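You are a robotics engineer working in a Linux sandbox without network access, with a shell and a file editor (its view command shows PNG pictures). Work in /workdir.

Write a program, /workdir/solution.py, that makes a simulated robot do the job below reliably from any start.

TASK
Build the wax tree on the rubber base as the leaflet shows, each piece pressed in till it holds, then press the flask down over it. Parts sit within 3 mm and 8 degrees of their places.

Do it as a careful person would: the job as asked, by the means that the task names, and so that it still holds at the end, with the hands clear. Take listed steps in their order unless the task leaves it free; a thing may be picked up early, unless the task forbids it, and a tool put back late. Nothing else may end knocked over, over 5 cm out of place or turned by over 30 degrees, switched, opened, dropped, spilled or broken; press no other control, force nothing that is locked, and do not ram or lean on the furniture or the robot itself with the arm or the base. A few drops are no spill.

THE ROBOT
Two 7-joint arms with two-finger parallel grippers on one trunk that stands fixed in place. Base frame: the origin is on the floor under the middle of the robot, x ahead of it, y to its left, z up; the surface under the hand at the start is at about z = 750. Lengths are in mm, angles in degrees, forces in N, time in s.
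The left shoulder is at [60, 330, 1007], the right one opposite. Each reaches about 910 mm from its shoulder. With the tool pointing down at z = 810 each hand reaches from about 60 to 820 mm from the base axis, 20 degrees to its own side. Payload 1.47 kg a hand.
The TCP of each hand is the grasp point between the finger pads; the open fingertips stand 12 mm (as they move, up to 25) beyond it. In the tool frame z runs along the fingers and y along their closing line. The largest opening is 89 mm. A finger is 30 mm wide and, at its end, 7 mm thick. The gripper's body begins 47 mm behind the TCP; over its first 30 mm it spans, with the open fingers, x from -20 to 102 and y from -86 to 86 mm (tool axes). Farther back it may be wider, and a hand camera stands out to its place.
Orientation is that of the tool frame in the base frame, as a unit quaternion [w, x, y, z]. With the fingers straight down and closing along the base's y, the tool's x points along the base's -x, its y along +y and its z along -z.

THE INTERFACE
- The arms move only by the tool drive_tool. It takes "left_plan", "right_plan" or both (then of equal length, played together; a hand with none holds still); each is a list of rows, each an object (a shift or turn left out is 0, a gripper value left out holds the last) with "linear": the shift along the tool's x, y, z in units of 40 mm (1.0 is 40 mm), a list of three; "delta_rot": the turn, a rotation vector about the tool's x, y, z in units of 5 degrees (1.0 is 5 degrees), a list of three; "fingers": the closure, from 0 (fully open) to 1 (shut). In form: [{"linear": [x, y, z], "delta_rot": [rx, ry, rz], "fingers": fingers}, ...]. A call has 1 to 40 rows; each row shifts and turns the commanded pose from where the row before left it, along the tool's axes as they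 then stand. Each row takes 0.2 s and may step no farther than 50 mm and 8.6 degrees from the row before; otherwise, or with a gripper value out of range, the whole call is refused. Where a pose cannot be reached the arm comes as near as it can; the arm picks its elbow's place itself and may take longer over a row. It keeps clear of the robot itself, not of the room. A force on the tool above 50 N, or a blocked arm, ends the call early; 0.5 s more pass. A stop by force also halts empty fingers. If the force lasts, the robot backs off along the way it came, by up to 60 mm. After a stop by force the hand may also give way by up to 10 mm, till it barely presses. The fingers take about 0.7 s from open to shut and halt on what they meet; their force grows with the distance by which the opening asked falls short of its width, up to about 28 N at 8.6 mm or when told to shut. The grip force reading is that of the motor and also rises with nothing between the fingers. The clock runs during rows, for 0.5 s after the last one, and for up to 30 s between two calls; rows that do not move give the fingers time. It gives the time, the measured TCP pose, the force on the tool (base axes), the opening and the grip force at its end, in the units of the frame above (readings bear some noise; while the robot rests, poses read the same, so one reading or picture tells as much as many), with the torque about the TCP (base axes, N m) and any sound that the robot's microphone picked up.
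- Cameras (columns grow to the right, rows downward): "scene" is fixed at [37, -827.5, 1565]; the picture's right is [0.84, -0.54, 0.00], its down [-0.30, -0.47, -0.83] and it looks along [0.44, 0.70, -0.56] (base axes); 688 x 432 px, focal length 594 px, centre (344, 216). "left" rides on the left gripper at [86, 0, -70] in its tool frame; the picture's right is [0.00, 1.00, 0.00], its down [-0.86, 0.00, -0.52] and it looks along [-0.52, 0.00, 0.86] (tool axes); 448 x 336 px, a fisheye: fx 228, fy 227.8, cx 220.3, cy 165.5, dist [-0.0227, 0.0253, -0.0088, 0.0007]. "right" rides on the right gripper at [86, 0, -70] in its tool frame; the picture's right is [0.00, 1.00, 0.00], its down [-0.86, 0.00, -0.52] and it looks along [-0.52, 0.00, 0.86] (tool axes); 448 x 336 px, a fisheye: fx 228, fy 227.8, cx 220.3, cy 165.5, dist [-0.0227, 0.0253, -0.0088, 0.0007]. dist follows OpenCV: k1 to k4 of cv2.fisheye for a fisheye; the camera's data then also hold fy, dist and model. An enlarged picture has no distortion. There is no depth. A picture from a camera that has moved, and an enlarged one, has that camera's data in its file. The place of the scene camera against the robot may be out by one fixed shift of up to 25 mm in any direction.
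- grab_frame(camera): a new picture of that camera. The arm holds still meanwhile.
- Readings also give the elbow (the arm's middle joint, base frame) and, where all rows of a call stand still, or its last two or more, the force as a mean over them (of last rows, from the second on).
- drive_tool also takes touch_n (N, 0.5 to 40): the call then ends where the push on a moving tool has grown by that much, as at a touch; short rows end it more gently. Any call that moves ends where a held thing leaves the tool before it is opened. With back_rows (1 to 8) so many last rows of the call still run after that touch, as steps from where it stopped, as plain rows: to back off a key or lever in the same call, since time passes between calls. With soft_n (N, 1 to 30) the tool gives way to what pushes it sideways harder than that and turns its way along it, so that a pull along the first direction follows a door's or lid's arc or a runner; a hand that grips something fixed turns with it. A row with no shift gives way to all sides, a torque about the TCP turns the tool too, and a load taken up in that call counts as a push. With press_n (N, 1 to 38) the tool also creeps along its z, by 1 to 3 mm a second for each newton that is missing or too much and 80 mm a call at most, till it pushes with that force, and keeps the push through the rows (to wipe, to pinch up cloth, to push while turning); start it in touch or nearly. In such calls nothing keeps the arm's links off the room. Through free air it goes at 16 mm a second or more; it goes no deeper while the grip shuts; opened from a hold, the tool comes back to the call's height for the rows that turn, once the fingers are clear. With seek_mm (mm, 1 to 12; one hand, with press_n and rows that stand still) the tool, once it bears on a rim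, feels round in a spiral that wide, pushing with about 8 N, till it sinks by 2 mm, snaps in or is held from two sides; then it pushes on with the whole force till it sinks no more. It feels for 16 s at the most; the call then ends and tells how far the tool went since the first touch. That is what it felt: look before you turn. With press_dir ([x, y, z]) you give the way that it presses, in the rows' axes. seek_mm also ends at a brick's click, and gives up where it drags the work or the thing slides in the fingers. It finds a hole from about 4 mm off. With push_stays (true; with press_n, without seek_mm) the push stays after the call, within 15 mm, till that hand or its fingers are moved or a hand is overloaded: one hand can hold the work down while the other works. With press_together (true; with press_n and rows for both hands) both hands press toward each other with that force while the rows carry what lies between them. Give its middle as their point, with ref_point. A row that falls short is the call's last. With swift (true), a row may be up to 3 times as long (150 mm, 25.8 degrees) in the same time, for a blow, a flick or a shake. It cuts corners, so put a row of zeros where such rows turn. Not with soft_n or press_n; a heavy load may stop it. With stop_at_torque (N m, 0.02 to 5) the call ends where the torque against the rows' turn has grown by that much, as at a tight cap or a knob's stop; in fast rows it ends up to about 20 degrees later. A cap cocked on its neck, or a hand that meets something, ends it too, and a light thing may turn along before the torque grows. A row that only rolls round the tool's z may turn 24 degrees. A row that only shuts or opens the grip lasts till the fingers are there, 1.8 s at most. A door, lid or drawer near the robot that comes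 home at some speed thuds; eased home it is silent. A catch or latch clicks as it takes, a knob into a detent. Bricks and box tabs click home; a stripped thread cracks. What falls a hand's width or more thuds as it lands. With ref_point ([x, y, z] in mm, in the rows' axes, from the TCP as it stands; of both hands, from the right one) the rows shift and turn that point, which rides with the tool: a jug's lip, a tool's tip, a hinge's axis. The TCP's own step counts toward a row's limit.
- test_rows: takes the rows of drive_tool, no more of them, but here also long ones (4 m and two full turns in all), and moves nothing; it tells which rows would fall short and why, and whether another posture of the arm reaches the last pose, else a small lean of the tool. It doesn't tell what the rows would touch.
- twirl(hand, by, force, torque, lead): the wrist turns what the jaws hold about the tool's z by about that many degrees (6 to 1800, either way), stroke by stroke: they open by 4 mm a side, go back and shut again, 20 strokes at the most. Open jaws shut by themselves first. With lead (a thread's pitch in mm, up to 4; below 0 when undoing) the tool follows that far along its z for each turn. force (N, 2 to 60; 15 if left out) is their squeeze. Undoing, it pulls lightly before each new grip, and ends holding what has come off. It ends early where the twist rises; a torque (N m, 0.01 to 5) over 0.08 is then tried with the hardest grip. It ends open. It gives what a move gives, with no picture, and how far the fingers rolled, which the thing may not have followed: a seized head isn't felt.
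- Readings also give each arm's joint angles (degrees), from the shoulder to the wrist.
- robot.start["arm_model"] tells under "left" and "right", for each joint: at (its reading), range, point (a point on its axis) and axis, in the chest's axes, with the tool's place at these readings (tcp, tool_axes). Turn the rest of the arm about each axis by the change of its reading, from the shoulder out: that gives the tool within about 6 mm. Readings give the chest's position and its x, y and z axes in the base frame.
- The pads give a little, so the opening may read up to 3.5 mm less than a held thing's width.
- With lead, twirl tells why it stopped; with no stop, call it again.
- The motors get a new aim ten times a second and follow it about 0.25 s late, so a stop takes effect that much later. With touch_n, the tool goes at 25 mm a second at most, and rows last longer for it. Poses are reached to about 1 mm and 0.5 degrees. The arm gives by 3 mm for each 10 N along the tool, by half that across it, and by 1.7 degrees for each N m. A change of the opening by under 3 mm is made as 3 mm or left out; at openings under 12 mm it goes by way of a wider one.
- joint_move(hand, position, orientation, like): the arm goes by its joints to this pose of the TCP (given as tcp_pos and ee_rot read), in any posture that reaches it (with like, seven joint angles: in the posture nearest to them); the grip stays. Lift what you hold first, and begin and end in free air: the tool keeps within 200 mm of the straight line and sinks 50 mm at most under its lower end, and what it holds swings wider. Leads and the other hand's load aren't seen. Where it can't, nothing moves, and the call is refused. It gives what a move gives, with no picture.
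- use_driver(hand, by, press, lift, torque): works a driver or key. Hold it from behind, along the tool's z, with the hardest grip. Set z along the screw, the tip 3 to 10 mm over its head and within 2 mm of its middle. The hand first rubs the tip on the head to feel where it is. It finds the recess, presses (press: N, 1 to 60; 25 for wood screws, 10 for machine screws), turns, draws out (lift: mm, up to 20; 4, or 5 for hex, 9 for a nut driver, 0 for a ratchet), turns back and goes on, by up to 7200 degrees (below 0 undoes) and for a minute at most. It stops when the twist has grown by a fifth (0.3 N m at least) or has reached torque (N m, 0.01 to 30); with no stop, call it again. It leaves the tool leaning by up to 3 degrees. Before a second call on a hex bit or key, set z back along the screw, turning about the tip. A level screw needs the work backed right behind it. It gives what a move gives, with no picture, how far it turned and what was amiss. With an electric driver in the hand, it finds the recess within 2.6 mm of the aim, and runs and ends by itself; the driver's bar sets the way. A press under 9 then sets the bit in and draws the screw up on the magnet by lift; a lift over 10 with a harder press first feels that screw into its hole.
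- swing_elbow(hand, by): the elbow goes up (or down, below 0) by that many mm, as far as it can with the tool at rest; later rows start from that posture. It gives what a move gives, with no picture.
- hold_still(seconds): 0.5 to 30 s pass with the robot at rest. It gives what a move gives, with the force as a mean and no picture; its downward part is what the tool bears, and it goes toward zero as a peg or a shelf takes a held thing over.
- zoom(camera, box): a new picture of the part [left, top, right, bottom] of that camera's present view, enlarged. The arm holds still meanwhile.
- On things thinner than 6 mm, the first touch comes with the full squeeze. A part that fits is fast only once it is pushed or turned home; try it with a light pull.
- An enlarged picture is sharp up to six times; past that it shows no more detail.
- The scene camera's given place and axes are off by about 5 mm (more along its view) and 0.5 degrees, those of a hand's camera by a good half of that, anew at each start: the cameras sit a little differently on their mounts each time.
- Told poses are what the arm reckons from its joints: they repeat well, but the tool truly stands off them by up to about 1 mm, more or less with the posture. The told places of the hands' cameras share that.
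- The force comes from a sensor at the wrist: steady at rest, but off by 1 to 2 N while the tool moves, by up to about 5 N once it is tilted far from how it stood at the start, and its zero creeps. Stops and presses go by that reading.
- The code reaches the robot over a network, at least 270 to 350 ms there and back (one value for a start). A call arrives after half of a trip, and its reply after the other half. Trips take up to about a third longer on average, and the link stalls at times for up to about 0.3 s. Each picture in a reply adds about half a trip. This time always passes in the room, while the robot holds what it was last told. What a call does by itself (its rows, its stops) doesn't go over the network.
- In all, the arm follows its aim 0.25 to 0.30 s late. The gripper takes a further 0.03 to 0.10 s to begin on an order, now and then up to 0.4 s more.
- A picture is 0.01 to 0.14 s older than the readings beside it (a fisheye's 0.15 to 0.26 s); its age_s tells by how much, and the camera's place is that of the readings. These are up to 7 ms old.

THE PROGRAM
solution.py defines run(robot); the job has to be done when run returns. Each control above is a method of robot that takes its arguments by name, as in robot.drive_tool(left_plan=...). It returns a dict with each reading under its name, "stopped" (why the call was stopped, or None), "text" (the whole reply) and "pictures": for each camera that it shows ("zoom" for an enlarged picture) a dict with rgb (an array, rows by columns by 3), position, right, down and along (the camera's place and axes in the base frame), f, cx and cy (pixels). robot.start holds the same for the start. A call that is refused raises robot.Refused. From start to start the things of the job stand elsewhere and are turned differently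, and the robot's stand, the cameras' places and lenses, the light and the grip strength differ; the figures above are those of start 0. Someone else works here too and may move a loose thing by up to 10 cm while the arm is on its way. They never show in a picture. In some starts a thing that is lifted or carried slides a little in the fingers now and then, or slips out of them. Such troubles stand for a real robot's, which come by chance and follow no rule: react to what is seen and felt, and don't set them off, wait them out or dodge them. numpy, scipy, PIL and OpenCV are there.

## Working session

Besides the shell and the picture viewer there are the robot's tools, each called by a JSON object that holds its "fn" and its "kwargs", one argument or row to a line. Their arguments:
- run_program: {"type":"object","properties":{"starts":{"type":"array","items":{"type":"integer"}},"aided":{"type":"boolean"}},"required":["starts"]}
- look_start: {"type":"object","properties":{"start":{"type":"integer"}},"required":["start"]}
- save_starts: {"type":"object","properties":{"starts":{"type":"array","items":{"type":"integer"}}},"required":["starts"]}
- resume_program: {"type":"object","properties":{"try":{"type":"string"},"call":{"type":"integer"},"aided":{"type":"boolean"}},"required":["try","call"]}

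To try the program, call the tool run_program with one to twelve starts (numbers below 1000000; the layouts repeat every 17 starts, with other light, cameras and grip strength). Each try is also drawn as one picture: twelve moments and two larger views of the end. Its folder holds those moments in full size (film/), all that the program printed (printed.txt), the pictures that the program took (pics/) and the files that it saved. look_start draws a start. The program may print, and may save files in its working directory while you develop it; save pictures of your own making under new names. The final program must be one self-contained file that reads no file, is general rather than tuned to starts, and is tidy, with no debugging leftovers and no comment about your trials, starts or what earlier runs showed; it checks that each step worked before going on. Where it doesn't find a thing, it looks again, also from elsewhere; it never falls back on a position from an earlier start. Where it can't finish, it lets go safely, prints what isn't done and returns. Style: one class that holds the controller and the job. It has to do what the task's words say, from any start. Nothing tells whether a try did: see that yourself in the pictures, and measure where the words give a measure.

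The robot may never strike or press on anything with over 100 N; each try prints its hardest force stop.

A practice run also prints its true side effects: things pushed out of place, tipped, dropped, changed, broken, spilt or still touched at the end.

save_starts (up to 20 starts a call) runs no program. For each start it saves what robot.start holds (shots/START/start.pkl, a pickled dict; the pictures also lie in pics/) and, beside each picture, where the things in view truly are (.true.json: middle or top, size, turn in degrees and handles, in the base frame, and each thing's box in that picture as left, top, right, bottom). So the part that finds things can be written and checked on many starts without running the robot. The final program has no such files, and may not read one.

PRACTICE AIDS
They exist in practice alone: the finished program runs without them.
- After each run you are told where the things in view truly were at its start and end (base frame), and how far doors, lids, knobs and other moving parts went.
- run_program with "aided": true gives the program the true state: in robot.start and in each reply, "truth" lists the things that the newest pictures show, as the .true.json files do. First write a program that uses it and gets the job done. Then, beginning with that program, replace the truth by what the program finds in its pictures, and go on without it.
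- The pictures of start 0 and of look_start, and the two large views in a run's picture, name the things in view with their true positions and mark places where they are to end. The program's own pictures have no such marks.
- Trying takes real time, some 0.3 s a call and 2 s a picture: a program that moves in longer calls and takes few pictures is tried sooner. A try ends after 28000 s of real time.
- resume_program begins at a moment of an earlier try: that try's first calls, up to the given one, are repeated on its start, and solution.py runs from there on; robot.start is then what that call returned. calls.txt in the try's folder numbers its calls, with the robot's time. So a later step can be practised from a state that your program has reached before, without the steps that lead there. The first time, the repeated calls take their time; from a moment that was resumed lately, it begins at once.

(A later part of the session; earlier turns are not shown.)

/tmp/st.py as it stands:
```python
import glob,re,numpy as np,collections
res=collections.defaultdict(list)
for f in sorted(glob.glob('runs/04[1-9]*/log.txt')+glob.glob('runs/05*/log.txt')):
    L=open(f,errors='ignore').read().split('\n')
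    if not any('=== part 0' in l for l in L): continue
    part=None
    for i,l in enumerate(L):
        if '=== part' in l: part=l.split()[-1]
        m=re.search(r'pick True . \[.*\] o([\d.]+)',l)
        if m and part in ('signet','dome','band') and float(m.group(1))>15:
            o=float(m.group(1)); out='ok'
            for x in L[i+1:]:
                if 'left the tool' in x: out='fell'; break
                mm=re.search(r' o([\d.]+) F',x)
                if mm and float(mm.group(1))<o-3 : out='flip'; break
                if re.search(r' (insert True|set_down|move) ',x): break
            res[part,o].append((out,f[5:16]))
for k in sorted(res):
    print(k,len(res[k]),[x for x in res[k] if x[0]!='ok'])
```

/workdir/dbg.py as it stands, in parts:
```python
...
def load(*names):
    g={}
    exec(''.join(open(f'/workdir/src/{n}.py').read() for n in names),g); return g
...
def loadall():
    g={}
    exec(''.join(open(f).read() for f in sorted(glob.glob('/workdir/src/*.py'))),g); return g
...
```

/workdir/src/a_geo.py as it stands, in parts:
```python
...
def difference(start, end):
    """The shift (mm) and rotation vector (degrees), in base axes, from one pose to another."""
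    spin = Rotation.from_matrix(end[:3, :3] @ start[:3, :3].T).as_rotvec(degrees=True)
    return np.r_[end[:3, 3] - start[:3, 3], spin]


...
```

View /workdir/v/m.jpg

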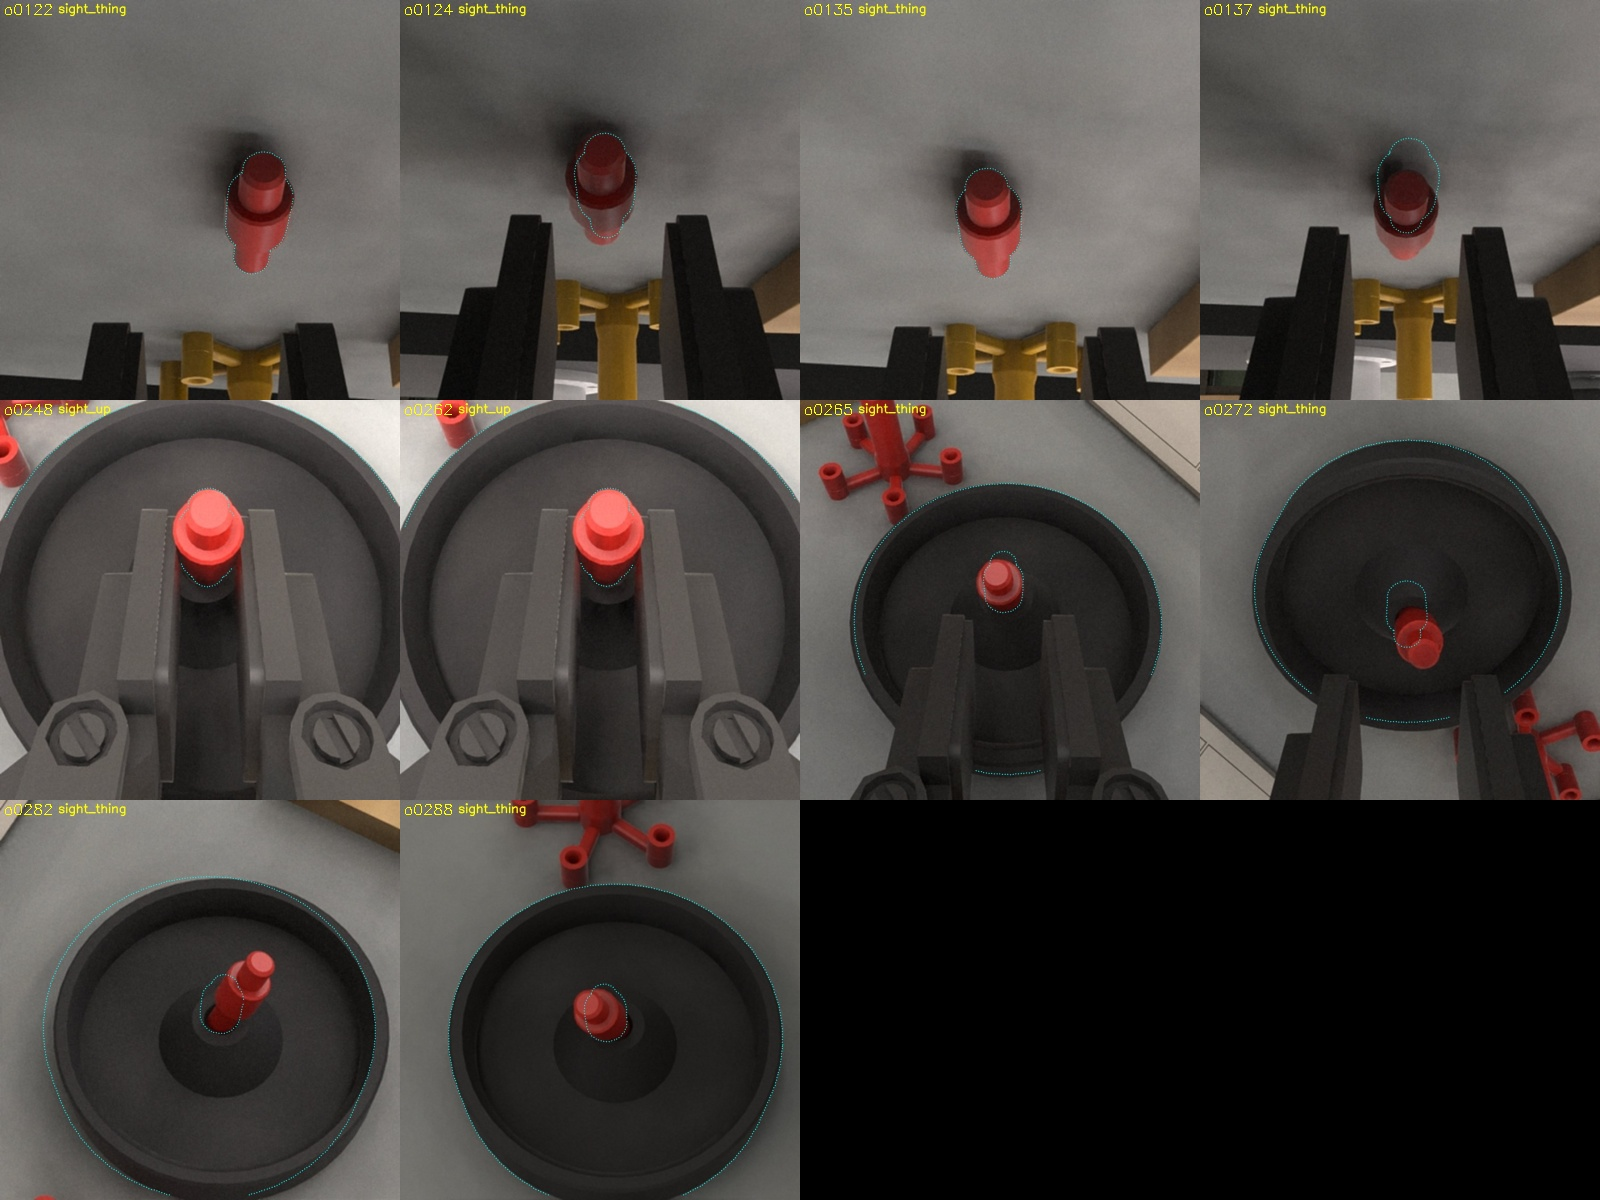

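```bash
cd /workdir; cat src/e1_control.py src/e2_map.py
```

```text
# ---------------------------------------------------------------- the controller and the job

BUILD_ORDER = ['base', 'stem', 'red tier', *['band'] * 5, 'yellow tier', *['signet'] * 5, 'dome', 'flask']
CUPS = [apply(turn(Z, yaw), CUP_CIRCLE * X) + (CUP_HEIGHT - PEG_DEPTH) * Z for yaw in (0, 72, -72, 144, -144)]
# For each part the earlier one that bears it, and its place on that.
SEATS = [None, (0, 7.5 * Z), (0, 37.5 * Z), *((2, cup) for cup in CUPS), (2, 46.4 * Z), *((8, cup) for cup in CUPS),
         (8, (46.2 - PEG_DEPTH) * Z), (0, 8 * Z)]
# How far each kind of part goes into its seat.
DEPTHS = {'stem': 16.5, 'red tier': 10, 'yellow tier': 10, 'flask': 13, **dict.fromkeys(RINGS, PEG_DEPTH)}
# How far above its seat a part stands before it is pressed in.
LOOSE = 1.2
# How far above a seat's mouth a part is lined up with it.
HOVER = 2.5
# A finger's corner sinks to the table in a thin ring, but only so much below its aim where it would jam.
HOOKING = {'band': 0.5, 'stem': 2}
# How freely a load shifts and turns between the pads, along the tool's axes, by what they have hold of.
PLAY = {'faces': (1, 0.1, 1, 2, 3, 0.3), 'wall': (1, 0.3, 1, 0.7, 2, 1), 'round': (1, 0.3, 1, 3, 3, 3)}
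# The opening at which both fingertips stand on the flask's rim.
STRADDLE = 74.0
RIM_OPENING = 17.0
TREE_HEIGHT = 165.0
CRUISE_HEIGHT = TABLE + 215
LOOK_HEIGHT = TABLE + 320
SURVEY_HEIGHT = TABLE + 330
PARKING = {'left': (330, 370), 'right': (240, -560)}
# Camera places (x, y) and elevations from which the whole table shows.
SURVEY = {'right': [(620, -180, 87), (450, -180, 105)],
          'left': [(620, 90, 87), (450, 90, 105), (450, 360, 105), (620, 360, 87)]}
SURVEY_OFFSETS = [(0, 0, 0), (45, -70, -30), (-40, 70, -30)]
# Where on the table both hands work with ease.
WORK_SPOT = (500, 100)
DOWNWARD = np.array([turn(Z, yaw) @ turn(X, 180) for yaw in range(0, 360, 45)])
# How often a part is tried, and how often it may not be found, before the job is given up.
ATTEMPTS = 24
MISSES = 11
TOUCH = 3.0
SEATING = 5.0
BUMP = 10.0
# The force that takes each kind of part home, and by how much the last push is harder.
PRESSES = {'red tier': 24, 'yellow tier': 24, 'flask': 22, **dict.fromkeys(['stem', *RINGS], 15)}
HARDER = 1.35
# Under a push a cup bends outward by so many degrees.
BEND = 2.0
TREE_MATCH = 0.4
LEAST_EASE = 2.0
LEAST_ROOM = 0.4
LEAST_SCORE = {'black': 0.3, 'red': 0.25, 'yellow': 0.22, 'green': 0.25, 'blue': 0.1, 'pink': 0.25, 'grey': 0.35}


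class WaxTreeBuilder:
    """Drives both arms, keeps track of what lies on the table, and does the job."""

    def __init__(self, robot):
        self.robot = robot
        self.hands = [Record(name=name, side=side, arm=read_arm(robot.start, name), lens=robot.start['pictures'][name], mount=np.eye(4),
                             bias=np.zeros(3), balance=np.ones(3), calibrated=False, load=None, station=None)
                      for name, side in (('left', 1), ('right', -1))]
        self.wall = 480.0
        self.front = 620.0
        self.leaflet = None
        self.wood = np.zeros(MAP.shape[:2])
        self.things = []
        self.tree = None
        self.snags = []
        self.snapped = False
        self.random = np.random.default_rng(0)
        self.read(robot.start)

    # ------------------------------------------------------------ moving

    def other(self, hand):
        return self.hands[hand is self.hands[0]]

    def read(self, reply):
        for hand in self.hands:
            if f'{hand.name}_tcp_pos' in reply:
                rotation = Rotation.from_quat(np.roll(reply[f'{hand.name}_ee_rot'], -1)).as_matrix()
                hand.pose = frame(rotation, reply[f'{hand.name}_tcp_pos'])
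                hand.joints = np.array(reply[f'{hand.name}_joint angles'])
                hand.opening = reply[f'{hand.name}_opening']
        self.snapped |= 'snap' in str(reply.get('heard'))
        return reply

    def drive(self, hand, rows, **options):
        return self.read(self.robot.drive_tool(**{f'{hand.name}_plan': rows}, **options))

    def glide(self, hand, *targets, step=35.0, **options):
        """Moves the tool along straight lines; tells whether it went all the way."""
        rows = rows_through([hand.pose, *targets], step) + [{'linear': [0, 0, 0]}]
        return not any(self.drive(hand, rows[first:first + 40], **options)['stopped'] for first in range(0, len(rows), 40))

    def set_opening(self, hand, opening):
        self.drive(hand, [{'fingers': float(np.clip(1 - opening / FULL_OPENING, 0, 1))}])

    def extremes(self, hand, pose):
        """The outermost points of the hand and its load at a tool pose."""
        points = hand_corners(pose[None], hand.opening)[0]
        return np.vstack([points, apply(pose @ hand.load.grip, hand.load.shape.points)]) if hand.load else points

    def gate(self, hand, pose):
        """A pose in free air over the given one, drawn in from the leaflet, the wall and the end of the reach."""
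        outward = (pose[:3, 3] - 250 * pose[:3, 2] - hand.arm.points[0]) * [1, 1, 0]
        spot = pose[:3, 3] - unit(outward) * max(np.linalg.norm(outward) - 560, 0)
        spread = self.extremes(hand, pose) - pose[:3, 3]
        spot[2] = max(spot[2], CRUISE_HEIGHT - spread[:, 2].min())
        return frame(pose[:3, :3], np.minimum(spot, [self.front, self.wall - max(spread[:, 1].max() + 55, 140), np.inf]))

    def swing(self, hand, target, joints, splits=3):
        """Goes by the joints to a pose in free air; by halves where the way would dip, stray or is refused."""
        like = solve_arm(hand.arm, target[None], [joints])[0][0]
        path = np.linspace(hand.joints, like, 11)
        links, _, tools = arm_chain(hand.arm, path)
        points, elbow = np.vstack([self.extremes(hand, tool) for tool in tools]), links[:, 3, 1]
        off_wall = elbow.max() < max(self.wall - ELBOW_ROOM, elbow[0], elbow[-1]) + 5
        clear = off_wall and points[:, 2].min() > CRUISE_HEIGHT - 30 and np.all(points[:, :2] < [self.front + 110, self.wall - 20])
        if clear or not splits:
            quaternion = np.roll(Rotation.from_matrix(target[:3, :3]).as_quat(), 1)
            try:
                return not self.read(self.robot.joint_move(hand=hand.name, position=target[:3, 3].tolist(),
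                                                           orientation=quaternion.tolist(), like=like.tolist()))['stopped']
            except self.robot.Refused:
                if not splits:
                    return False
        halfway = self.gate(hand, tools[5])
        posture = path[5] if off_wall else postures(hand.arm, halfway[None], self.wall)[0][0]
        return self.swing(hand, halfway, posture, splits - 1) and self.swing(hand, target, like, splits - 1)

    def cruise(self, hand, target, joints=None):
        """Goes up and across to the gate of a pose, in the posture that leads down to those joint angles."""
        if joints is None:
            joints = postures(hand.arm, target[None], self.wall)[0][0]
        leave, hand.station = self.gate(hand, hand.pose), None
        risen = np.abs(difference(hand.pose, leave)).max() < 5 or self.glide(hand, between(hand.pose, leave), leave)
        return risen and self.swing(hand, self.gate(hand, target), joints)

    def come_down(self, hand, target):
        """Goes from its gate to a pose, with care where things may be in the way."""
        if self.extremes(hand, target)[:, 2].min() > TABLE + FLASK_LENGTH + 20:
            return self.glide(hand, between(target, hand.pose), target)
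        return self.glide(hand, between(target, hand.pose)) and self.glide(hand, target, touch_n=BUMP)

    def travel(self, hand, target, joints=None):
        return self.cruise(hand, target, joints) and self.come_down(hand, target)

    def lower(self, hand, distance, step=0.7, force=TOUCH):
        """Lowers the hand gently by that far at the most; tells whether it touched something."""
        count = int(np.clip(np.ceil(distance / step), 1, 38))
        rows = [{'linear': (-hand.pose[2, :3] * distance / count / 40).tolist()}] * count
        return bool(self.drive(hand, rows, touch_n=force)['stopped'])

    def park(self, hand):
        """Takes a hand out of the way, after one that watches it."""
        if self.other(hand).station == 'watching':
            self.park(self.other(hand))
        place = shift((*PARKING[hand.name], CRUISE_HEIGHT + 60)) @ turn(X, 180)
        if hand.station != 'parked' and any(self.travel(hand, place) for _ in range(2)):
            hand.station = 'parked'

    # ------------------------------------------------------------ looking

    def look(self, hand, spot, size):
        """An enlarged picture, so many mm wide, round a spot."""
        lens = hand.lens
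        local = apply(inverse(hand.pose @ CAMERA), spot)
        outward = np.radians(angle_between(local, Z)) * local[:2] / (np.linalg.norm(local[:2]) + 1e-9)
        half = np.clip(lens['f'] * np.arctan(size / 2 / np.linalg.norm(local)), 28, 160)
        middle = np.clip([lens['cx'], lens['cy']] + lens['f'] * outward, half, lens['rgb'].shape[1::-1] - half)
        box = np.int32(np.r_[middle - half, middle + half]).tolist()
        picture = self.robot.zoom(camera=hand.name, box=box)['pictures']['zoom']
        axes = Rotation.from_matrix(np.c_[picture['right'], picture['down'], picture['along']]).as_matrix()
        # A picture's data tell the hand's pose more finely than the readings do, but with a bias against them.
        told = frame(axes, picture['position']) @ inverse(CAMERA)
        hand.bias += 0.4 * ((told - hand.pose)[:3, 3] - hand.bias)
        hand.pose = shift(-hand.bias) @ told
        view = make_view(picture, hand.pose @ CAMERA @ hand.mount, hand.balance)
        view.tool = hand.pose
        screen_off(view, hand_screens(view.tool, hand.opening, 6) + hand_screens(self.other(hand).pose, self.other(hand).opening))
        if hand.load and hand.load.by_faces:
            pad = (-40, hand.opening / 2 - 0.7, 0), (40, hand.opening / 2 + 1, 40)
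            view.screens += [(view.tool @ turn(Z, yaw), *pad) for yaw in (0, 180)]
        return view

    def calibrate(self, hand):
        """Balances the camera's colours on the table, and finds its place on the hand from the fingertips."""
        view = self.look(hand, apply(hand.pose @ CAMERA, 300 * Z), 600)
        spots = at_height(view, pixel_grid(view), TABLE)
        red, blue = np.median(view.hue[(np.abs(spots[..., 0] - 580) < 90) & view.free], axis=0)
        hand.balance = hand.balance / 3 / np.array([red, 1 - red - blue, blue])
        self.set_opening(hand, 20)
        view = self.look(hand, apply(hand.pose, 12 * Z), 70)
        view.screens, view.doubt, told = [], 3.0, view.pose
        fit([body([(finger_shape(hand.opening), np.eye(4))], view.tool, 0)], [view], (4, 3, 2, 1.2, 0.7, 0.5))
        hand.mount = hand.mount @ inverse(told) @ view.pose
        hand.calibrated = True

    def leaflet_screens(self):
        return [] if self.leaflet is None else [(self.leaflet @ turn(Y, LEAFLET_LEAN), *LEAFLET_BOX)]

    def fixed_screens(self):
        """The leaflet and the tree: what shows there is no loose part."""
        standing = [(shape, self.tree.pose @ pose) for shape, pose in self.tree.parts[1:]] if self.tree else []
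        standing += [(thing.shape, thing.pose) for thing in self.things if thing.seat]
        return self.leaflet_screens() + [(pose, shape.points.min(axis=0) - 4, shape.points.max(axis=0) + 4) for shape, pose in standing]

    def sightings(self, view, flask):
        """The loose things that a view shows on the table."""
        screen_off(view, self.fixed_screens())
        wanted = self.wanted()
        colours = {SHAPES[kind].colour for kind in wanted if kind in RESTING}
        seen = [recognise(view, colour, patch) for colour in sorted(colours) for patch in patches(view, colour)]
        seen += [find_flask(view)] if flask else []
        seen += [find_base(view)] if 'base' in wanted else []
        return [thing for thing in seen
                if thing.kind in wanted and thing.score > LEAST_SCORE[thing.shape.colour] and not self.in_base(thing)]

    def in_base(self, thing):
        return self.tree and thing.kind != 'flask' and np.linalg.norm((middle(thing) - self.tree.pose[:3, 3])[:2]) < FLASK_RADIUS

    def wanted(self):
        """The kinds of the parts that are still loose."""
        return BUILD_ORDER[len(self.tree.parts) if self.tree else 0:]

    def sweep(self, offset):
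        """Pictures of the whole table."""
        views = []
        for hand in self.hands[::-1]:
            self.park(self.other(hand))
            for x, y, elevation in SURVEY[hand.name]:
                eye = np.minimum(np.add((x, y, SURVEY_HEIGHT), offset), [np.inf, self.wall - 120, np.inf])
                self.travel(hand, gaze_pose(eye, 0, elevation))
                if not hand.calibrated:
                    self.calibrate(hand)
                self.set_opening(hand, FULL_OPENING)
                views.append(self.look(hand, apply(hand.pose @ CAMERA, 300 * Z), 600))
        return views

    def survey(self):
        """Makes the map anew, and looks again from elsewhere while a part is missing from it."""
        views, seen, known = [], [], self.things
        for offset in SURVEY_OFFSETS:
            latest = self.sweep(offset + self.random.uniform(-20, 20, 3) * bool(known))
            views += latest
            self.leaflet = find_leaflet(views)
            if self.leaflet is not None:
                self.front = apply(self.leaflet, [(0, -LEAFLET_WIDTH / 2, 0), (0, LEAFLET_WIDTH / 2, 0)])[:, 0].min() - 50
            seen += [thing for view in latest for thing in self.sightings(view, flask=True)]
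            self.wall = find_wall(views)
            wood, shown = np.sum([wood_in(view) for view in views], axis=0)
            self.wood = wood / np.maximum(shown, 1)
            self.things = [thing for thing in known if thing.seat]
            for thing in sorted(seen, key=lambda thing: 0.2 * self.snags_at(middle(thing)) - thing.score) + known:
                alike = [other for other in self.things if other.shape.colour == thing.shape.colour]
                if (sum(other.kind == thing.kind for other in alike) < self.wanted().count(thing.kind)
                        and all(np.linalg.norm((middle(other) - middle(thing))[:2]) > 22 for other in alike)):
                    self.things.append(thing)
            if len(self.things) == len(self.wanted()):
                return

    def refresh(self, view, flask):
        """Renews the part of the map that a view shows."""
        def shown(thing, margin):
            pixels = project(view, apply(thing.pose, thing.shape.skin[::10]))[0]
            return in_picture(view, pixels, margin).all() and sample(np.float32(view.free), pixels).mean() > 0.7

        def outdated(thing):
            if thing.kind == 'flask' or thing.seat:
                return flask and not thing.seat
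            return shown(thing, 25) or any(other.shape.colour == thing.shape.colour
                                           and np.linalg.norm(middle(other) - middle(thing)) < 20 for other in seen)

        seen = [thing for thing in self.sightings(view, flask) if shown(thing, 0)]
        self.things = seen + [thing for thing in self.things if not outdated(thing)]
        wood, cells = wood_in(view)
        self.wood[cells] = wood[cells]
        for thing in seen:
            self.settle(thing, view)

    def on_board(self, thing):
        cell = np.clip(np.round((middle(thing) - MAP[0, 0])[:2] / MAP_CELL), 0, np.array(MAP.shape[:2]) - 1)
        return board_cells(self.wood)[tuple(np.int32(cell))]

    def settle(self, thing, view):
        """Slides a thing along the line of sight, if that is steep, till it rests on the table or a board, where it nearly does."""
        rests = TABLE + (5 if thing.kind == 'band' and thing.pose[2, 2] > 0.7 else BOARD_HEIGHT) * self.on_board(thing)
        if 'tier' in thing.kind:
            rests = TABLE + BOARD_HEIGHT * (lowest(thing) > TABLE + BOARD_HEIGHT / 2)
            if abs(rests - lowest(thing)) > 5 or 5 < angle_between(thing.pose[:3, 2], Z) < 45:
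                return
        ray = middle(thing) - view.pose[:3, 3]
        ray = ray if angle_between(ray, -Z) < 65 else Z
        thing.pose = shift(ray * (rests - lowest(thing)) / ray[2]) @ thing.pose

    def best_lookout(self, hand, tools, merit):
        """Of these poses for looking, the best that is in reach and clear of everything, with its joint angles."""
        other = self.other(hand)
        joints, comfort = postures(hand.arm, tools, self.wall)
        (own, radii), (others, _) = arm_balls(hand.arm, joints), arm_balls(other.arm, other.joints[None])
        apart = (np.linalg.norm(own[:, :, None] - others, axis=3) - radii[:, None] - radii).min(axis=(1, 2))
        merit = merit + np.minimum(comfort, 15) + 0.1 * np.minimum(apart, 70) - 0.02 * np.abs(joints - hand.joints).max(axis=1)
        merit[(comfort < 0) | (apart < 20) | (self.room(tools, FULL_OPENING, self.obstacles(), 30) < 25)] = -np.inf
        return (tools[merit.argmax()], joints[merit.argmax()]) if np.isfinite(merit.max()) else None

    def go_and_look(self, hand, tools, merit):
        lookout = self.best_lookout(hand, tools, merit)
        if not (lookout and self.travel(hand, *lookout)):
            return False
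        if not hand.load and hand.opening < FULL_OPENING - 5:
            self.set_opening(hand, FULL_OPENING)
        return True

    def overlook(self, hand, spot, aside=0):
        """Takes the hand's camera to a place over a spot, at least so far aside; tells whether it could."""
        eyes = [(np.array([*spot[:2], LOOK_HEIGHT]) - apply(turn(Z, azimuth), away * X), azimuth)
                for away in (0, 60, 130, 200) if away >= aside for azimuth in range(0, 360, 30)]
        tools = np.array([gaze_pose(eye, azimuth, 90 - angle_between(spot - eye, -Z)) for eye, azimuth in eyes])
        merit = self.random.uniform(0, 8 * self.snags_at(spot), len(eyes)) - 0.05 * np.linalg.norm([eye - spot for eye, _ in eyes], axis=1)
        return self.go_and_look(hand, tools, merit)

    def watch(self, hand, tool):
        """Takes the other hand's camera to where it will see the lower end of this hand's load, with the tool there."""
        spot, things = apply(tool @ hand.load.grip, 4 * Z), cKDTree(self.obstacles())
        own_sight, tools, merit = unit(spot - (tool @ CAMERA)[:3, 3]), [], []
        for azimuth, elevation in itertools.product(range(0, 360, 15), (22, 32, 42)):
            way = (turn(Z, azimuth) @ turn(Y, elevation))[:3, 0]
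            ray = spot - np.arange(4, 200, 3)[:, None] * way
            gap = min(things.query(ray)[0].min(), clearance(tool[None], hand.opening, ray)[0], 6)
            across = np.linalg.norm(np.cross(way, own_sight))
            if gap < 2.5 or across < 0.5:
                continue
            for distance, (aside, steeper) in itertools.product((240, 310, 390), ((0, 0), (0, 15), (-28, 8), (28, 8))):
                tools.append(gaze_pose(spot - distance * way, azimuth + aside + 180, 180 - elevation - steeper))
                merit.append(2 * gap + 10 * across + 15 * abs(way @ tool[:3, 1]) - 0.04 * distance - 0.2 * elevation - 0.1 * abs(aside))
        if tools and self.go_and_look(self.other(hand), np.array(tools), np.array(merit)):
            self.other(hand).station = 'watching'

    def obstacles(self, without=None):
        """Points all over what stands on the table."""
        clouds = [apply(thing.pose, thing.shape.skin) for thing in self.things if thing is not without]
        boards = board_cells(self.wood)
        rims = boards & ~(cv2.erode(np.uint8(boards), np.ones((3, 3))) > 0)
        clouds += [MAP[boards]] + [MAP[rims] - depth * Z for depth in (4, 8, 12)]
        if self.tree:
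            clouds += [apply(self.tree.pose @ pose, shape.skin) for shape, pose in self.tree.parts]
        return np.vstack(clouds)

    def room(self, tools, opening, points, most=6.0):
        """For each tool pose the least distance from the hand to the points, the table, the leaflet and the wall."""
        corners = hand_corners(tools, opening, first=3)
        least = np.minimum(corners[..., 2] - TABLE - 3, self.wall - 15 - corners[..., 1]).min(axis=1)
        if self.leaflet is not None:
            face = apply(inverse(self.leaflet @ turn(Y, LEAFLET_LEAN)), hand_corners(tools, opening))
            margins = np.where(np.arange(face.shape[1]) < face.shape[1] - corners.shape[1], 2, 10)
            least = np.minimum(least, np.maximum(-margins - face[..., 0], np.abs(face[..., 1]) - LEAFLET_WIDTH / 2 - 60).min(axis=1))
        near = np.linalg.norm(points - tools[:, :3, 3].mean(axis=0), axis=1) < 330 + np.ptp(tools[:, :3, 3], axis=0).max()
        free = least > 0
        least[free] = np.minimum(least[free], clearance(tools[free], opening, points[near], most))
        return least
```

```bash
cd /workdir; cat src/c_vision.py; cat st.py; ls runs/055_start63/state*
```

```text
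# ---------------------------------------------------------------- pictures

# Shares of red and blue in a colour, once the table is balanced to grey.
HUES = {'grey': (0.333, 0.333), 'wood': (0.415, 0.24), 'yellow': (0.50, 0.125), 'red': (0.58, 0.20),
        'green': (0.25, 0.26), 'blue': (0.20, 0.51), 'pink': (0.44, 0.32)}
# For edges, where sheen makes a colour pale: its angle about grey, the half width of that, and the least strength.
TINTS = {'red': (-20, 19, 0.06), 'pink': (-7, 22, 0.05), 'yellow': (-53, 14, 0.18), 'green': (-139, 45, 0.045), 'blue': (127, 45, 0.07)}
COLOURS = [None, 'black', *HUES]


def make_view(picture, pose, balance):
    """An enlarged picture with its true camera pose, as hue and brightness."""
    rgb = cv2.GaussianBlur(picture['rgb'].astype(np.float32), (0, 0), 0.8) * np.float32(balance)
    total = rgb.sum(axis=2) + 24
    return Record(pose=pose, f=picture['f'], centre=np.array([picture['cx'], picture['cy']]) - 0.5,
                  hue=(rgb[..., ::2] + 8) / total[..., None], light=rgb.mean(axis=2),
                  size=rgb.shape[:2], screens=[], doubt=0.0, likeness={})


def likeness(view, colour):
    """For each pixel how much it is of that colour, from 0 to 1."""
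    if colour not in view.likeness:
        if colour == 'black':
            share = 0.5 + 4 * (0.5 - view.light / np.percentile(view.light, 85))
            share = np.minimum(share, 2 * likeness(view, 'grey') + 0.2)
        else:
            own, share = np.float32(HUES[colour]), 1
            for other in (np.float32(hue) for name, hue in HUES.items() if name != colour):
                way = (own - other) / np.sum((own - other) ** 2)
                share = np.minimum(share, 2 * (view.hue @ way - other @ way) - 0.5)
        view.likeness[colour] = np.clip(share, 0, 1).astype(np.float32)
    return view.likeness[colour]


def tinted(view, colour, places):
    """How much the picture has a tint of that colour at these places; it falls by about 1 across a clear edge."""
    if colour == 'black':
        return -1.2 * np.log(sample(view.light, places) + 10)
    angle, width, least = TINTS[colour]
    tint = (sample(view.hue, places) - 1 / 3) @ np.array([1, 1j]) * np.exp(-1j * np.radians(angle))
    return np.clip(0.5 + np.minimum((tint.real - least) / 0.05, (width - np.abs(np.angle(tint, deg=True))) / 10), 0, 1)


def project(view, points):
    """Pixel places and depths of points."""
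    local = (points - view.pose[:3, 3]) @ view.pose[:3, :3]
    depth = np.maximum(local[..., 2], 1)
    return view.f * local[..., :2] / depth[..., None] + view.centre, depth


def sight(view, pixels):
    """Directions in which pixels are seen."""
    flat = (np.asarray(pixels, float) - view.centre) / view.f
    return np.concatenate([flat, np.ones_like(flat[..., :1])], axis=-1) @ view.pose[:3, :3].T


def at_height(view, pixels, height):
    """Where the lines of sight through pixels meet a level plane."""
    ray = sight(view, pixels)
    return view.pose[:3, 3] + ray * (height - view.pose[2, 3]) / np.minimum(ray[..., 2:], -1e-3)


def sample(image, pixels, nearest=False):
    places = np.float32(pixels).reshape(len(pixels), -1, 2)
    values = cv2.remap(image, places, None, cv2.INTER_NEAREST if nearest else cv2.INTER_LINEAR,
                       borderMode=cv2.BORDER_REPLICATE)
    return values.reshape(pixels.shape[:-1] + image.shape[2:])


def in_picture(view, pixels, margin=0):
    return np.all((pixels >= margin) & (pixels < np.array(view.size[::-1]) - 1 - margin), axis=-1)


def screened(view, points):
    """Which points are hidden by one of the view's screens: boxes such as the fingers."""
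    hidden = np.zeros(len(points), bool)
    for pose, low, high in view.screens:
        eye = apply(inverse(pose), view.pose[:3, 3])
        ray = apply(inverse(pose), points) - eye + 1e-9
        ends = np.stack([(low - eye) / ray, (high - eye) / ray])
        enter, leave = ends.min(axis=0).max(axis=1), ends.max(axis=0).min(axis=1)
        hidden |= (enter < leave) & (enter < 1) & (leave > 0)
    return hidden


def paint(view, placed):
    """Draws (shape, pose) pairs far to near, the flask over all: a picture of their numbers from 1, and each piece's hull."""
    hulls = []
    for number, (shape, pose) in enumerate(placed):
        pixels, depth = project(view, apply(pose, shape.points))
        pixels = np.float32(np.clip(pixels, -5000, 5000))
        for piece in shape.pieces:
            corners = piece[cv2.convexHull(pixels[piece], returnPoints=False)[:, 0]]
            hulls.append((depth[piece].mean() * (shape.colour != 'grey'), number, corners, pixels[corners]))
    numbers = np.zeros(view.size, np.uint8)
    for _, number, _, pixels in sorted(hulls, key=lambda hull: -hull[0]):
        cv2.fillConvexPoly(numbers, np.int32(np.round(pixels * 16)), number + 1, shift=4)
    return numbers, hulls


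def outlines(view, placed):
    """For each placed shape the points of its outline that should show, and the outward normals."""
    numbers, hulls = paint(view, placed)
    colours = np.array([0] + [COLOURS.index(shape.colour) for shape, _ in placed])
    found = []
    for number, (shape, pose) in enumerate(placed):
        own = [hull for hull in hulls if hull[1] == number]
        first = np.concatenate([hull[2] for hull in own])
        second = np.concatenate([np.roll(hull[2], -1) for hull in own])
        start = np.concatenate([hull[3] for hull in own])
        edge = np.concatenate([np.roll(hull[3], -1, axis=0) for hull in own]) - start
        length = np.linalg.norm(edge, axis=1) + 1e-6
        run = np.cumsum(length)
        along = np.arange(1, run[-1], 3.0)
        which = np.searchsorted(run, along)
        part = 1 - ((run[which] - along) / length[which])[:, None]
        pixels = start[which] + part * edge[which]
        normal = (edge[:, ::-1] * [1, -1] / length[:, None])[which]
        keep = np.flatnonzero(in_picture(view, pixels, 5))
        if len(keep):
            probes = pixels[keep, None] + np.array([-1.5, 1.6, 3, 4.5])[:, None] * normal[keep, None]
            probes = sample(numbers, probes, nearest=True)
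            keep = keep[(probes[:, 0] == number + 1) & np.all(colours[probes[:, 1:]] != colours[number + 1], axis=1)]
        ends = first[which[keep]], second[which[keep]]
        points = apply(pose, shape.points[ends[0]] * (1 - part[keep]) + shape.points[ends[1]] * part[keep])
        shown = ~screened(view, points)
        found.append((points[shown], normal[keep][shown]))
    return found


def find_edges(view, colour, pixels, normals, reach):
    """How far along each normal the colour ends, in pixels, and whether it does so within reach."""
    steps = np.arange(-reach - 4, reach + 5)
    places = pixels[:, None] + steps[:, None] * normals[:, None]
    share = tinted(view, colour, places)
    drop = (share[:, 1:-7] + share[:, 2:-6] + share[:, 3:-5] - share[:, 5:-3] - share[:, 6:-2] - share[:, 7:-1]) / 3
    best = np.argmax(drop * (1 - 0.5 * np.abs(steps[4:-4]) / reach), axis=1)
    rows = np.arange(len(best))
    window = places[rows[:, None], best[:, None] + np.arange(1, 8)]
    tone = sample(view.light, window)[..., None] if colour == 'black' else sample(view.hue, window)
    contrast = tone[:, :1] - tone[:, -1:]
    inside = np.sum((tone - tone[:, -1:]) * contrast, axis=2) / (np.sum(contrast ** 2, axis=2) + 1e-9)
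    offset = steps[4:-4][best] - 3.5 + np.clip(inside, 0, 1).sum(axis=1)
    return offset, (drop[rows, best] > 0.4) & in_picture(view, window[:, 3], 3)


def body(parts, pose, doubt, axes=np.eye(3)):
    """A rigid group of (shape, pose in the group); doubt is the spread of its pose, in mm and degrees along the axes."""
    return Record(parts=parts, pose=pose, doubt=np.broadcast_to(np.array(doubt, float), 6), axes=axes, match=0.0, count=0)


def narrowing(reach):
    """Ever smaller reaches for a fit, from about this one on."""
    return [step for step in (12, 8, 5, 3, 2, 1.2, 0.7, 0.5) if step <= max(reach, 1.2)]


def fit(bodies, views, reaches=(3, 2, 1.2, 0.7, 0.5)):
    """Moves the bodies, and the views whose place is in doubt, till the outlines lie on the pictures' edges.

    Each round looks for edges within its reach (mm).  A body's match is the share of its outline that agrees, in all
    or in a view that shows enough of it; its support is how many points agree, less some for those that don't.
    """
    movers = bodies + views
    believed = [mover.pose for mover in movers]
    doubt = np.concatenate([one.doubt for one in bodies] + [[view.doubt] * 3 + [0] * 3 for view in views]) + 1e-4
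    axes = block_diag(*[one.axes for one in bodies for _ in range(2)], np.eye(6 * len(views)))
    trust = axes @ np.diag(doubt ** -2) @ axes.T
    owners = [index for index, one in enumerate(bodies) for _ in one.parts]
    for reach in reaches:
        placed = [(shape, one.pose @ pose) for one in bodies for shape, pose in one.parts]
        slopes, gaps, spans, whose, counts = [np.zeros((0, len(doubt)))], [[]], [[]], [[]], np.zeros((len(bodies), len(views)))
        for column, view in enumerate(views, len(bodies)):
            for index, (shape, _), (points, normals) in zip(owners, placed, outlines(view, placed)):
                if not len(points) or shape.colour == 'grey':
                    continue
                pixels, depth = project(view, points)
                scale = depth.mean() / view.f
                offset, seen = find_edges(view, shape.colour, pixels, normals, int(np.clip(reach / scale, 3, 40)))
                slant = np.sum(normals * (pixels - view.centre), axis=1) / view.f
                push = np.c_[normals, -slant] @ view.pose[:3, :3].T
                slope = np.zeros((len(points), len(doubt)))
                slope[:, 6 * index:6 * index + 3] = push
                slope[:, 6 * index + 3:6 * index + 6] = np.radians(np.cross(points - bodies[index].pose[:3, 3], push))
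                slope[:, 6 * column:6 * column + 3] = -push
                slopes.append(slope[seen])
                gaps.append((offset * depth / view.f)[seen])
                spans.append(np.full(seen.sum(), max(0.25, 1.5 * scale)))
                whose.append(np.full(seen.sum(), index * len(views) + column - len(bodies)))
                counts[index, column - len(bodies)] += len(points)
        slopes, gaps, spans, whose = map(np.concatenate, (slopes, gaps, spans, whose))
        drift = np.concatenate([difference(then, mover.pose) for then, mover in zip(believed, movers)])
        change = np.zeros(len(doubt))
        for tighten in (0.6, 0.4, 0.25, 0.2):
            weight = (1 + ((gaps - slopes @ change) / np.maximum(spans, tighten * reach)) ** 2) ** -2 / (2 * spans) ** 2
            change = np.linalg.solve((slopes.T * weight) @ slopes + trust, (slopes.T * weight) @ gaps - trust @ drift)
        for mover, step in zip(movers, change.reshape(-1, 6)):
            mover.pose = nudged(mover.pose, step)
    agreeing = np.bincount(np.int32(whose), np.abs(gaps - slopes @ change) < 1.5 * spans, counts.size).reshape(counts.shape)
    for one, agrees, count in zip(bodies, agreeing, counts):
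        one.count, one.match = count.sum(), min(agrees.sum() / max(count.sum(), 1), *(agrees + 20) / (count + 20))
        one.support = agrees.sum() - 0.5 * (count - agrees).sum()
        shape, pose = one.parts[0]
        if shape.colour == 'grey':
            field = edge_field(views[0])
            far, near = (fit_flask(views[0], field, one.pose @ pose, part * one.doubt, frame(one.axes, one.pose[:3, 3]), by_holes=False)
                         for part in (1, 0.3))
            flask = far if far.match > near.match + 0.03 else near
            one.pose, one.match, one.support = flask.pose @ inverse(pose), 1.4 * flask.match, flask.match - 0.33


import pickle,sys,glob,re,numpy as np
from dbg import *
G=loadall(); globals().update(G)
run=sys.argv[1]
for n in sys.argv[2:]:
    s=pickle.load(open(f'runs/{run}/state_{n}.pkl','rb'))
    print(n,'wall',s['wall'],'front %.0f'%s['front'],'tree',None if s['tree'] is None else (s['tree'].pose[:2,3].round(1),round(heading(s['tree'].pose[:3,0]),1)),'; '.join('%s %s t%.0f s%.2f'%(t.kind,np.int32(middle(t)),angle_between(t.pose[:3,2],Z),t.score) for t in s['things']))
runs/055_start63/state_106.pkl
runs/055_start63/state_110.pkl
runs/055_start63/state_124.pkl
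runs/055_start63/state_166.pkl
runs/055_start63/state_192.pkl
runs/055_start63/state_265.pkl
runs/055_start63/state_272.pkl
runs/055_start63/state_316.pkl
runs/055_start63/state_349.pkl
runs/055_start63/state_405.pkl
runs/055_start63/state_439.pkl
runs/055_start63/state_508.pkl
runs/055_start63/state_572.pkl
runs/055_start63/state_614.pkl
runs/055_start63/state_627.pkl
runs/055_start63/state_675.pkl
runs/055_start63/state_692.pkl
runs/055_start63/state_863.pkl
```

```bash
cd /workdir; cat > /tmp/m.py <<'E'
import pickle,sys,glob,re,numpy as np
from dbg import *
G=loadall(); globals().update(G)
for run in sorted(glob.glob('runs/05[15]_start*')):
    fs=sorted(glob.glob(run+'/state_*.pkl'),key=lambda f:int(re.findall(r'_(\d+)\.pkl',f)[0]))
    if not fs: continue
    s=pickle.load(open(fs[1],'rb'))
    print(run[5:], ' | '.join('%s %s bias %s bal %s'%(h.name[0],difference(np.eye(4),h.mount).round(1),h.bias.round(1),h.balance.round(2)) for h in s['hands']))
E
PYTHONPATH=.:$PYTHONPATH python3 /tmp/m.py; cat dev/harness.py
```

```text
051_start51 l [0.1 1.7 3.8 0.  0.  0. ] bias [-0.1 -0.3  0.1] bal [0.98 0.99 1.02] | r [ 2.7 -0.5  4.2  0.   0.   0. ] bias [-0.4 -0.3  0. ] bal [0.96 1.   1.05]
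051_start52 l [ 2.   1.3 -0.7  0.   0.   0. ] bias [-0.1 -0.4  0. ] bal [0.95 0.99 1.08] | r [ 2.  -0.9 -0.1  0.   0.   0. ] bias [-0.5 -0.4 -0.2] bal [1.   0.98 1.02]
051_start53 l [-1.9  0.7  0.7  0.   0.   0. ] bias [ 0.4 -0.1 -0.2] bal [1.02 0.99 0.99] | r [-2.1 -1.4  6.2  0.   0.   0. ] bias [ 0.8 -0.4 -0.1] bal [0.98 1.   1.03]
051_start54 l [-3.  -0.   1.4  0.   0.   0. ] bias [0.5 0.3 0.1] bal [0.96 1.   1.04] | r [ 3.9  0.2 -3.6  0.   0.   0. ] bias [ 0.8  0.2 -0.3] bal [0.97 1.01 1.03]
051_start55 l [ 1.2  0.2 -1.3  0.   0.   0. ] bias [ 0.3  0.1 -0. ] bal [0.97 0.99 1.04] | r [-2.2 -1.2  6.6  0.   0.   0. ] bias [ 0.4 -0.   0. ] bal [0.99 0.99 1.02]
051_start56 l [-0.6  1.8  0.2  0.   0.   0. ] bias [ 0.3 -0.6 -0.1] bal [0.94 1.   1.07] | r [-0.2 -0.9  6.2  0.   0.   0. ] bias [ 0.3 -0.7 -0.2] bal [0.94 0.99 1.07]
051_start57 l [0.4 0.3 0.9 0.  0.  0. ] bias [ 0.5  0.2 -0.1] bal [0.97 0.99 1.04] | r [ 0.4  1.2 -1.8  0.   0.   0. ] bias [ 0.7  0.  -0.1] bal [0.97 1.   1.04]
051_start58 l [-2.  -0.2  6.7  0.   0.   0. ] bias [-0.3 -0.2 -0. ] bal [1.01 0.98 1.  ] | r [ 0.6 -1.  -1.3  0.   0.   0. ] bias [-0.4  0.1 -0. ] bal [0.96 0.99 1.05]
051_start59 l [ 0.4 -2.2  0.7  0.   0.   0. ] bias [-0.1 -0.3  0.2] bal [0.91 1.   1.11] | r [-0.2  2.   1.8  0.   0.   0. ] bias [-0.5 -0.4 -0.2] bal [0.96 0.98 1.06]
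051_start60 l [-0.7 -1.9  0.   0.   0.   0. ] bias [-0.1  0.7  0.1] bal [0.96 0.99 1.05] | r [ 1.1 -1.3 -6.6  0.   0.   0. ] bias [ 0.1  0.9 -1.3] bal [0.98 0.99 1.02]
051_start61 l [-2.5  1.   5.7  0.   0.   0. ] bias [-0.3  0.1 -0. ] bal [0.98 0.99 1.03] | r [ 1.3 -0.9  1.2  0.   0.   0. ] bias [-0.3  0.3  0.1] bal [0.98 0.99 1.03]
051_start62 l [-2.5 -0.   1.1  0.   0.   0. ] bias [0.  0.5 0. ] bal [0.96 0.99 1.05] | r [-1.7 -2.1 -3.2  0.   0.   0. ] bias [ 0.3  0.9 -0.1] bal [0.95 0.99 1.07]
055_start63 l [-1.3  0.6 -2.3  0.   0.   0. ] bias [-0.3 -0.3  0.1] bal [0.97 1.   1.03] | r [-3.2 -1.   0.5  0.   0.   0. ] bias [-0.7  0.1 -0.1] bal [0.97 0.99 1.04]
055_start64 l [ 1.8 -1.6  0.8  0.   0.   0. ] bias [ 0.3 -0.2  0. ] bal [1.01 0.99 1.  ] | r [ 0.9 -0.1  1.4  0.   0.   0. ] bias [ 0.5 -0.5 -0. ] bal [1.03 0.99 0.99]
055_start65 l [-0.3  0.9 -0.3  0.   0.   0. ] bias [ 0.1 -0.4 -0. ] bal [0.92 1.01 1.08] | r [-1.7  1.2  0.7  0.   0.   0. ] bias [ 0.1 -0.7 -0.2] bal [0.89 1.01 1.12]
055_start66 l [2.1 1.6 5.8 0.  0.  0. ] bias [0.3 0.4 0. ] bal [0.95 0.99 1.07] | r [-0.2  0.3 -7.   0.   0.   0. ] bias [ 0.6  0.6 -2.2] bal [0.96 0.99 1.05]
055_start67 l [ 0.8 -3.1  2.4  0.   0.   0. ] bias [-0.2 -0.5  0.1] bal [0.88 1.01 1.15] | r [-2.9  0.6 -0.8  0.   0.   0. ] bias [-0.5 -0.6 -0.1] bal [0.91 1.   1.11]
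055_start68 l [-1.9 -2.7 -1.1  0.   0.   0. ] bias [-0.3  0.3 -0.1] bal [0.96 1.   1.05] | r [ 2.8  1.  -2.1  0.   0.   0. ] bias [-0.   1.  -0.1] bal [0.97 1.   1.03]
055_start69 l [-1.6  3.4 -3.2  0.   0.   0. ] bias [ 1.4 -0.6 -0.2] bal [0.99 0.98 1.03] | r [-2.3  1.7 -1.8  0.   0.   0. ] bias [ 0.1 -0.8 -0.1] bal [1.01 0.98 1.01]
055_start70 l [-1.1  1.2  1.6  0.   0.   0. ] bias [ 0.1  0.2 -0. ] bal [0.97 0.99 1.04] | r [3.3 0.7 1.6 0.  0.  0. ] bias [ 0.2  0.7 -0.3] bal [0.95 0.99 1.07]
055_start71 l [ 0.7 -2.   1.1  0.   0.   0. ] bias [0.  0.2 0.1] bal [0.98 1.   1.02] | r [-2.   1.3 -6.6  0.   0.   0. ] bias [ 0.1  0.6 -0.2] bal [0.99 1.   1.01]
055_start72 l [ 0.6 -2.8  1.   0.   0.   0. ] bias [0.2 0.2 0.1] bal [0.98 0.99 1.03] | r [1.7 0.5 4.6 0.  0.  0. ] bias [0.4 0.1 0. ] bal [0.98 1.01 1.02]
055_start73 l [-0.7 -2.5  3.8  0.   0.   0. ] bias [ 0.4 -0.  -0.1] bal [0.95 1.01 1.04] | r [ 0.3 -1.2  6.9  0.   0.   0. ] bias [ 0.7 -0.  -0.2] bal [0.99 1.01 1.  ]
055_start74 l [-1.1  0.4  0.3  0.   0.   0. ] bias [-0.3 -0.3  0.2] bal [0.99 0.99 1.02] | r [-0.5 -1.7  1.9  0.   0.   0. ] bias [-0.5 -0.   0.1] bal [0.99 0.99 1.02]


import time, pickle, traceback, sys
np.set_printoptions(precision=1, suppress=True, linewidth=170)
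LOG = open('log.txt', 'w'); LOG2 = open('log2.txt', 'w')
STATE = Record(t=0, n=0, truth=[], pics=0, save=True, calls=0, depth=0, force={})
def say(*a):
    print('[%d %.0f]' % (STATE.calls, STATE.t) + ' ' * STATE.depth, *a, file=LOG); LOG.flush()
def overlay_save(view, placed, tag, back=0):
    k = 2
    im = cv2.resize(view.rgb[:, :, ::-1].copy(), None, fx=k, fy=k, interpolation=cv2.INTER_CUBIC)
    for o in (outlines(view, placed) if placed else []):
        if len(o[0]):
            for u, v in project(view, o[0])[0]: cv2.circle(im, (int((u + .5) * k), int((v + .5) * k)), 1, (255, 255, 0), -1)
    cv2.putText(im, tag, (130, 28), 0, .9, (0, 255, 255), 2)
    cv2.imwrite('o%04d.jpg' % (STATE.calls + back), im, [1, 85])
def watch(robot):
    for name in ('drive_tool', 'joint_move', 'zoom', 'grab_frame', 'hold_still', 'swing_elbow'):
        def wrap(f, name=name):
            def g(**k):
                try: r = f(**k)
                except robot.Refused as e:
                    say('!! REFUSED', name, str(e)[:300]); raise
                STATE.calls += 1; STATE.splits = 0; STATE.t = r.get('time_s', STATE.t); STATE.last = r; STATE.force.update({h: np.array(r[h + '_contact_force']) for h in ('left', 'right') if h + '_contact_force' in r})
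                print(STATE.calls, name, *['%s %s o%s F%s M%s E%s J%s' % (h[0], r[h + '_tcp_pos'], r[h + '_opening'], r[h + '_contact_force'], r[h + '_moment'], np.int32(r[h + '_elbow']), np.int32(r[h + '_joint angles'])) for h in ('left', 'right') if h + '_tcp_pos' in r and (h + '_plan' in k or k.get('hand') == h)], k.get('press_n', ''), file=LOG2, flush=True)
                if r.get('truth'): STATE.truth = r['truth']
                if r.get('stopped'):
                    s = r['stopped']; say(*(('touch', s[11:17]) if 'as much as was asked' in s else ('!! stopped', name, s[:160])))
                if k.get('seek_mm'): say('SEEK', r['text'][:r['text'].find('time_s')][-300:].replace('\n', ' '))
                for line in r.get('text', '').split('\n'):
                    if 'sound' in line.lower() or 'heard' in line.lower(): say(line[:200], k.get('press_n', ''), [(x, r[x]) for x in r if 'hear' in x or 'sound' in x])
                return r
            return g
        setattr(robot, name, wrap(getattr(robot, name)))
def describe(t):
    return '%s %s tilt %.0f s%.2f m%.2f' % (t.kind, middle(t), angle_between(t.pose[:3, 2], Z), t.score, t.match)
_make_view = make_view
def make_view(picture, *a):
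    v = _make_view(picture, *a); v.rgb = picture['rgb']; return v
_fit = fit
def fit(bodies, views, reaches=(3, 2, 1.2, 0.7, 0.5)):
    who = sys._getframe(1).f_code.co_name
    if who == 'fit_tree': who = sys._getframe(2).f_code.co_name
    before = [b.pose for b in bodies]
    _fit(bodies, views, reaches)
    if who == 'note_grip': LOG2.write('guess m%.2f s%.0f %s' % (bodies[0].match, bodies[0].support, (difference(before[0], bodies[0].pose).reshape(2, 3) @ bodies[0].axes).ravel()) + '\n')
    elif who not in ('recognise', 'calibrate', 'search_tree', 'find_base') and any(b.doubt.any() for b in bodies):
        if STATE.save:
            for k, v in enumerate(views): overlay_save(v, [(s, b.pose @ p) for b in bodies for s, p in b.parts], who, k + 1 - len(views))
        say('fit', who, *['| m%.2f n%d s%.0f %s' % (b.match, b.count, b.support, ' '.join('%.1f' % x for x in (difference(p, b.pose).reshape(2, 3) @ b.axes).ravel())) for b, p in zip(bodies, before) if b.doubt.any()])
def trace(b, *names):
    for name in names:
        def wrap(f, name=name):
            def g(*a, **k):
                t = time.time(); STATE.depth += 1; r = f(*a, **k); STATE.depth -= 1
                h = [x for x in a if any(x is y for y in b.hands)] or [x.hand for x in a if hasattr(x, 'hand')]
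                extra = '%s %s o%.1f F%s' % (h[0].name[0], h[0].pose[:3, 3], h[0].opening, STATE.force.get(h[0].name)) if h else ''
                if h and h[0].load and b.tree and name in ('lower', 'press', 'sits'):
                    extra += ' tip%s' % (inverse(b.tree.pose) @ h[0].pose @ h[0].load.grip)[:3, 3]
                if name == 'watch': w = b.other(a[0]); extra = '%s eye %s' % (w.station, (w.pose @ CAMERA)[:3, 3] - (a[1] @ a[0].load.grip)[:3, 3])
                if name == 'survey': extra = 'missing %d wall %.0f front %.0f' % (len(b.wanted()) - len(b.things), b.wall, b.front)
                if name == 'locate' and r: extra = describe(r)
                if name.startswith('press') and not b.snapped: extra += ' !! no snap'
                if name == 'route':
                    extra = a[0].kind + ('' if r is None else ' drag %s %s' % (r.hand.name, r.way) if r.aim == 'drag' else ' %s %s %s %s z%s take%s put%s' % (r.aim, r.seat, r.choose.__name__, r.hand.name, (r.goal @ inverse(a[0].pose) @ r.grasp.tool)[:3, 2], np.int32(r.taking), np.int32(r.putting)))
                say(name, '!! False' if r is not None and not isinstance(r, Record) and not r and name not in ('lower', 'twist') else r if isinstance(r, (bool, np.bool_, str, type(None))) else '', extra, '(%.0fs)' % (time.time() - t))
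                return r
            return g
        setattr(b, name, wrap(getattr(b, name)))
def checkpoints(b):
    def wrap(f):
        def g(*a):
            if len(b.snags) >= globals().get('MOST_SNAGS', 14): raise RuntimeError('snags')
            pickle.dump({k: v for k, v in vars(b).items() if k != 'robot' and not callable(v)}, open('state_%d.pkl' % STATE.calls, 'wb'))
            say('=== part', len(b.tree.parts) if b.tree else 0, a[0]); return f(*a)
        return g
    b.locate = wrap(b.locate)
def grips(b):
    def wrap(f):
        def g(hand, held, views):
            before = hand.load.grip; r = f(hand, held, views); d = difference(before, hand.load.grip)
            if held.match < 0.5 or not r or np.abs(d / [2, 2, 2, 6, 6, 6]).max() > 1: say('GRIP', r if r else '!! lost', 'm%.2f' % held.match, d)
            return r
        return g
    b.note_grip = wrap(b.note_grip)
TRACED = 'route locate survey pick lift twist insert press lower set_down move search_tree recover still_seated sits watch drag press_flask tip_out plan_tipping'.split()
def run(robot):
    watch(robot)
    try:
        if 'RESUME' in globals():
            b = object.__new__(WaxTreeBuilder); vars(b).update(pickle.loads(RESUME[1])); b.robot = robot; STATE.calls = RESUME[0]
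        else: b = WaxTreeBuilder(robot)
        trace(b, *[n for n in TRACED if hasattr(b, n)]); checkpoints(b); grips(b)
        if 'experiment' in globals(): experiment(b)
        else: b.build()
        h = b.hands[0]; c = apply(b.tree.pose, 90 * Z)
        if b.overlook(h, c, aside=130): b.look(h, c, 300)
    except Exception:
        say('!! ERROR', 'snags' if 'Error: snags' in traceback.format_exc() else traceback.format_exc()[-700:])
    say('END')
```

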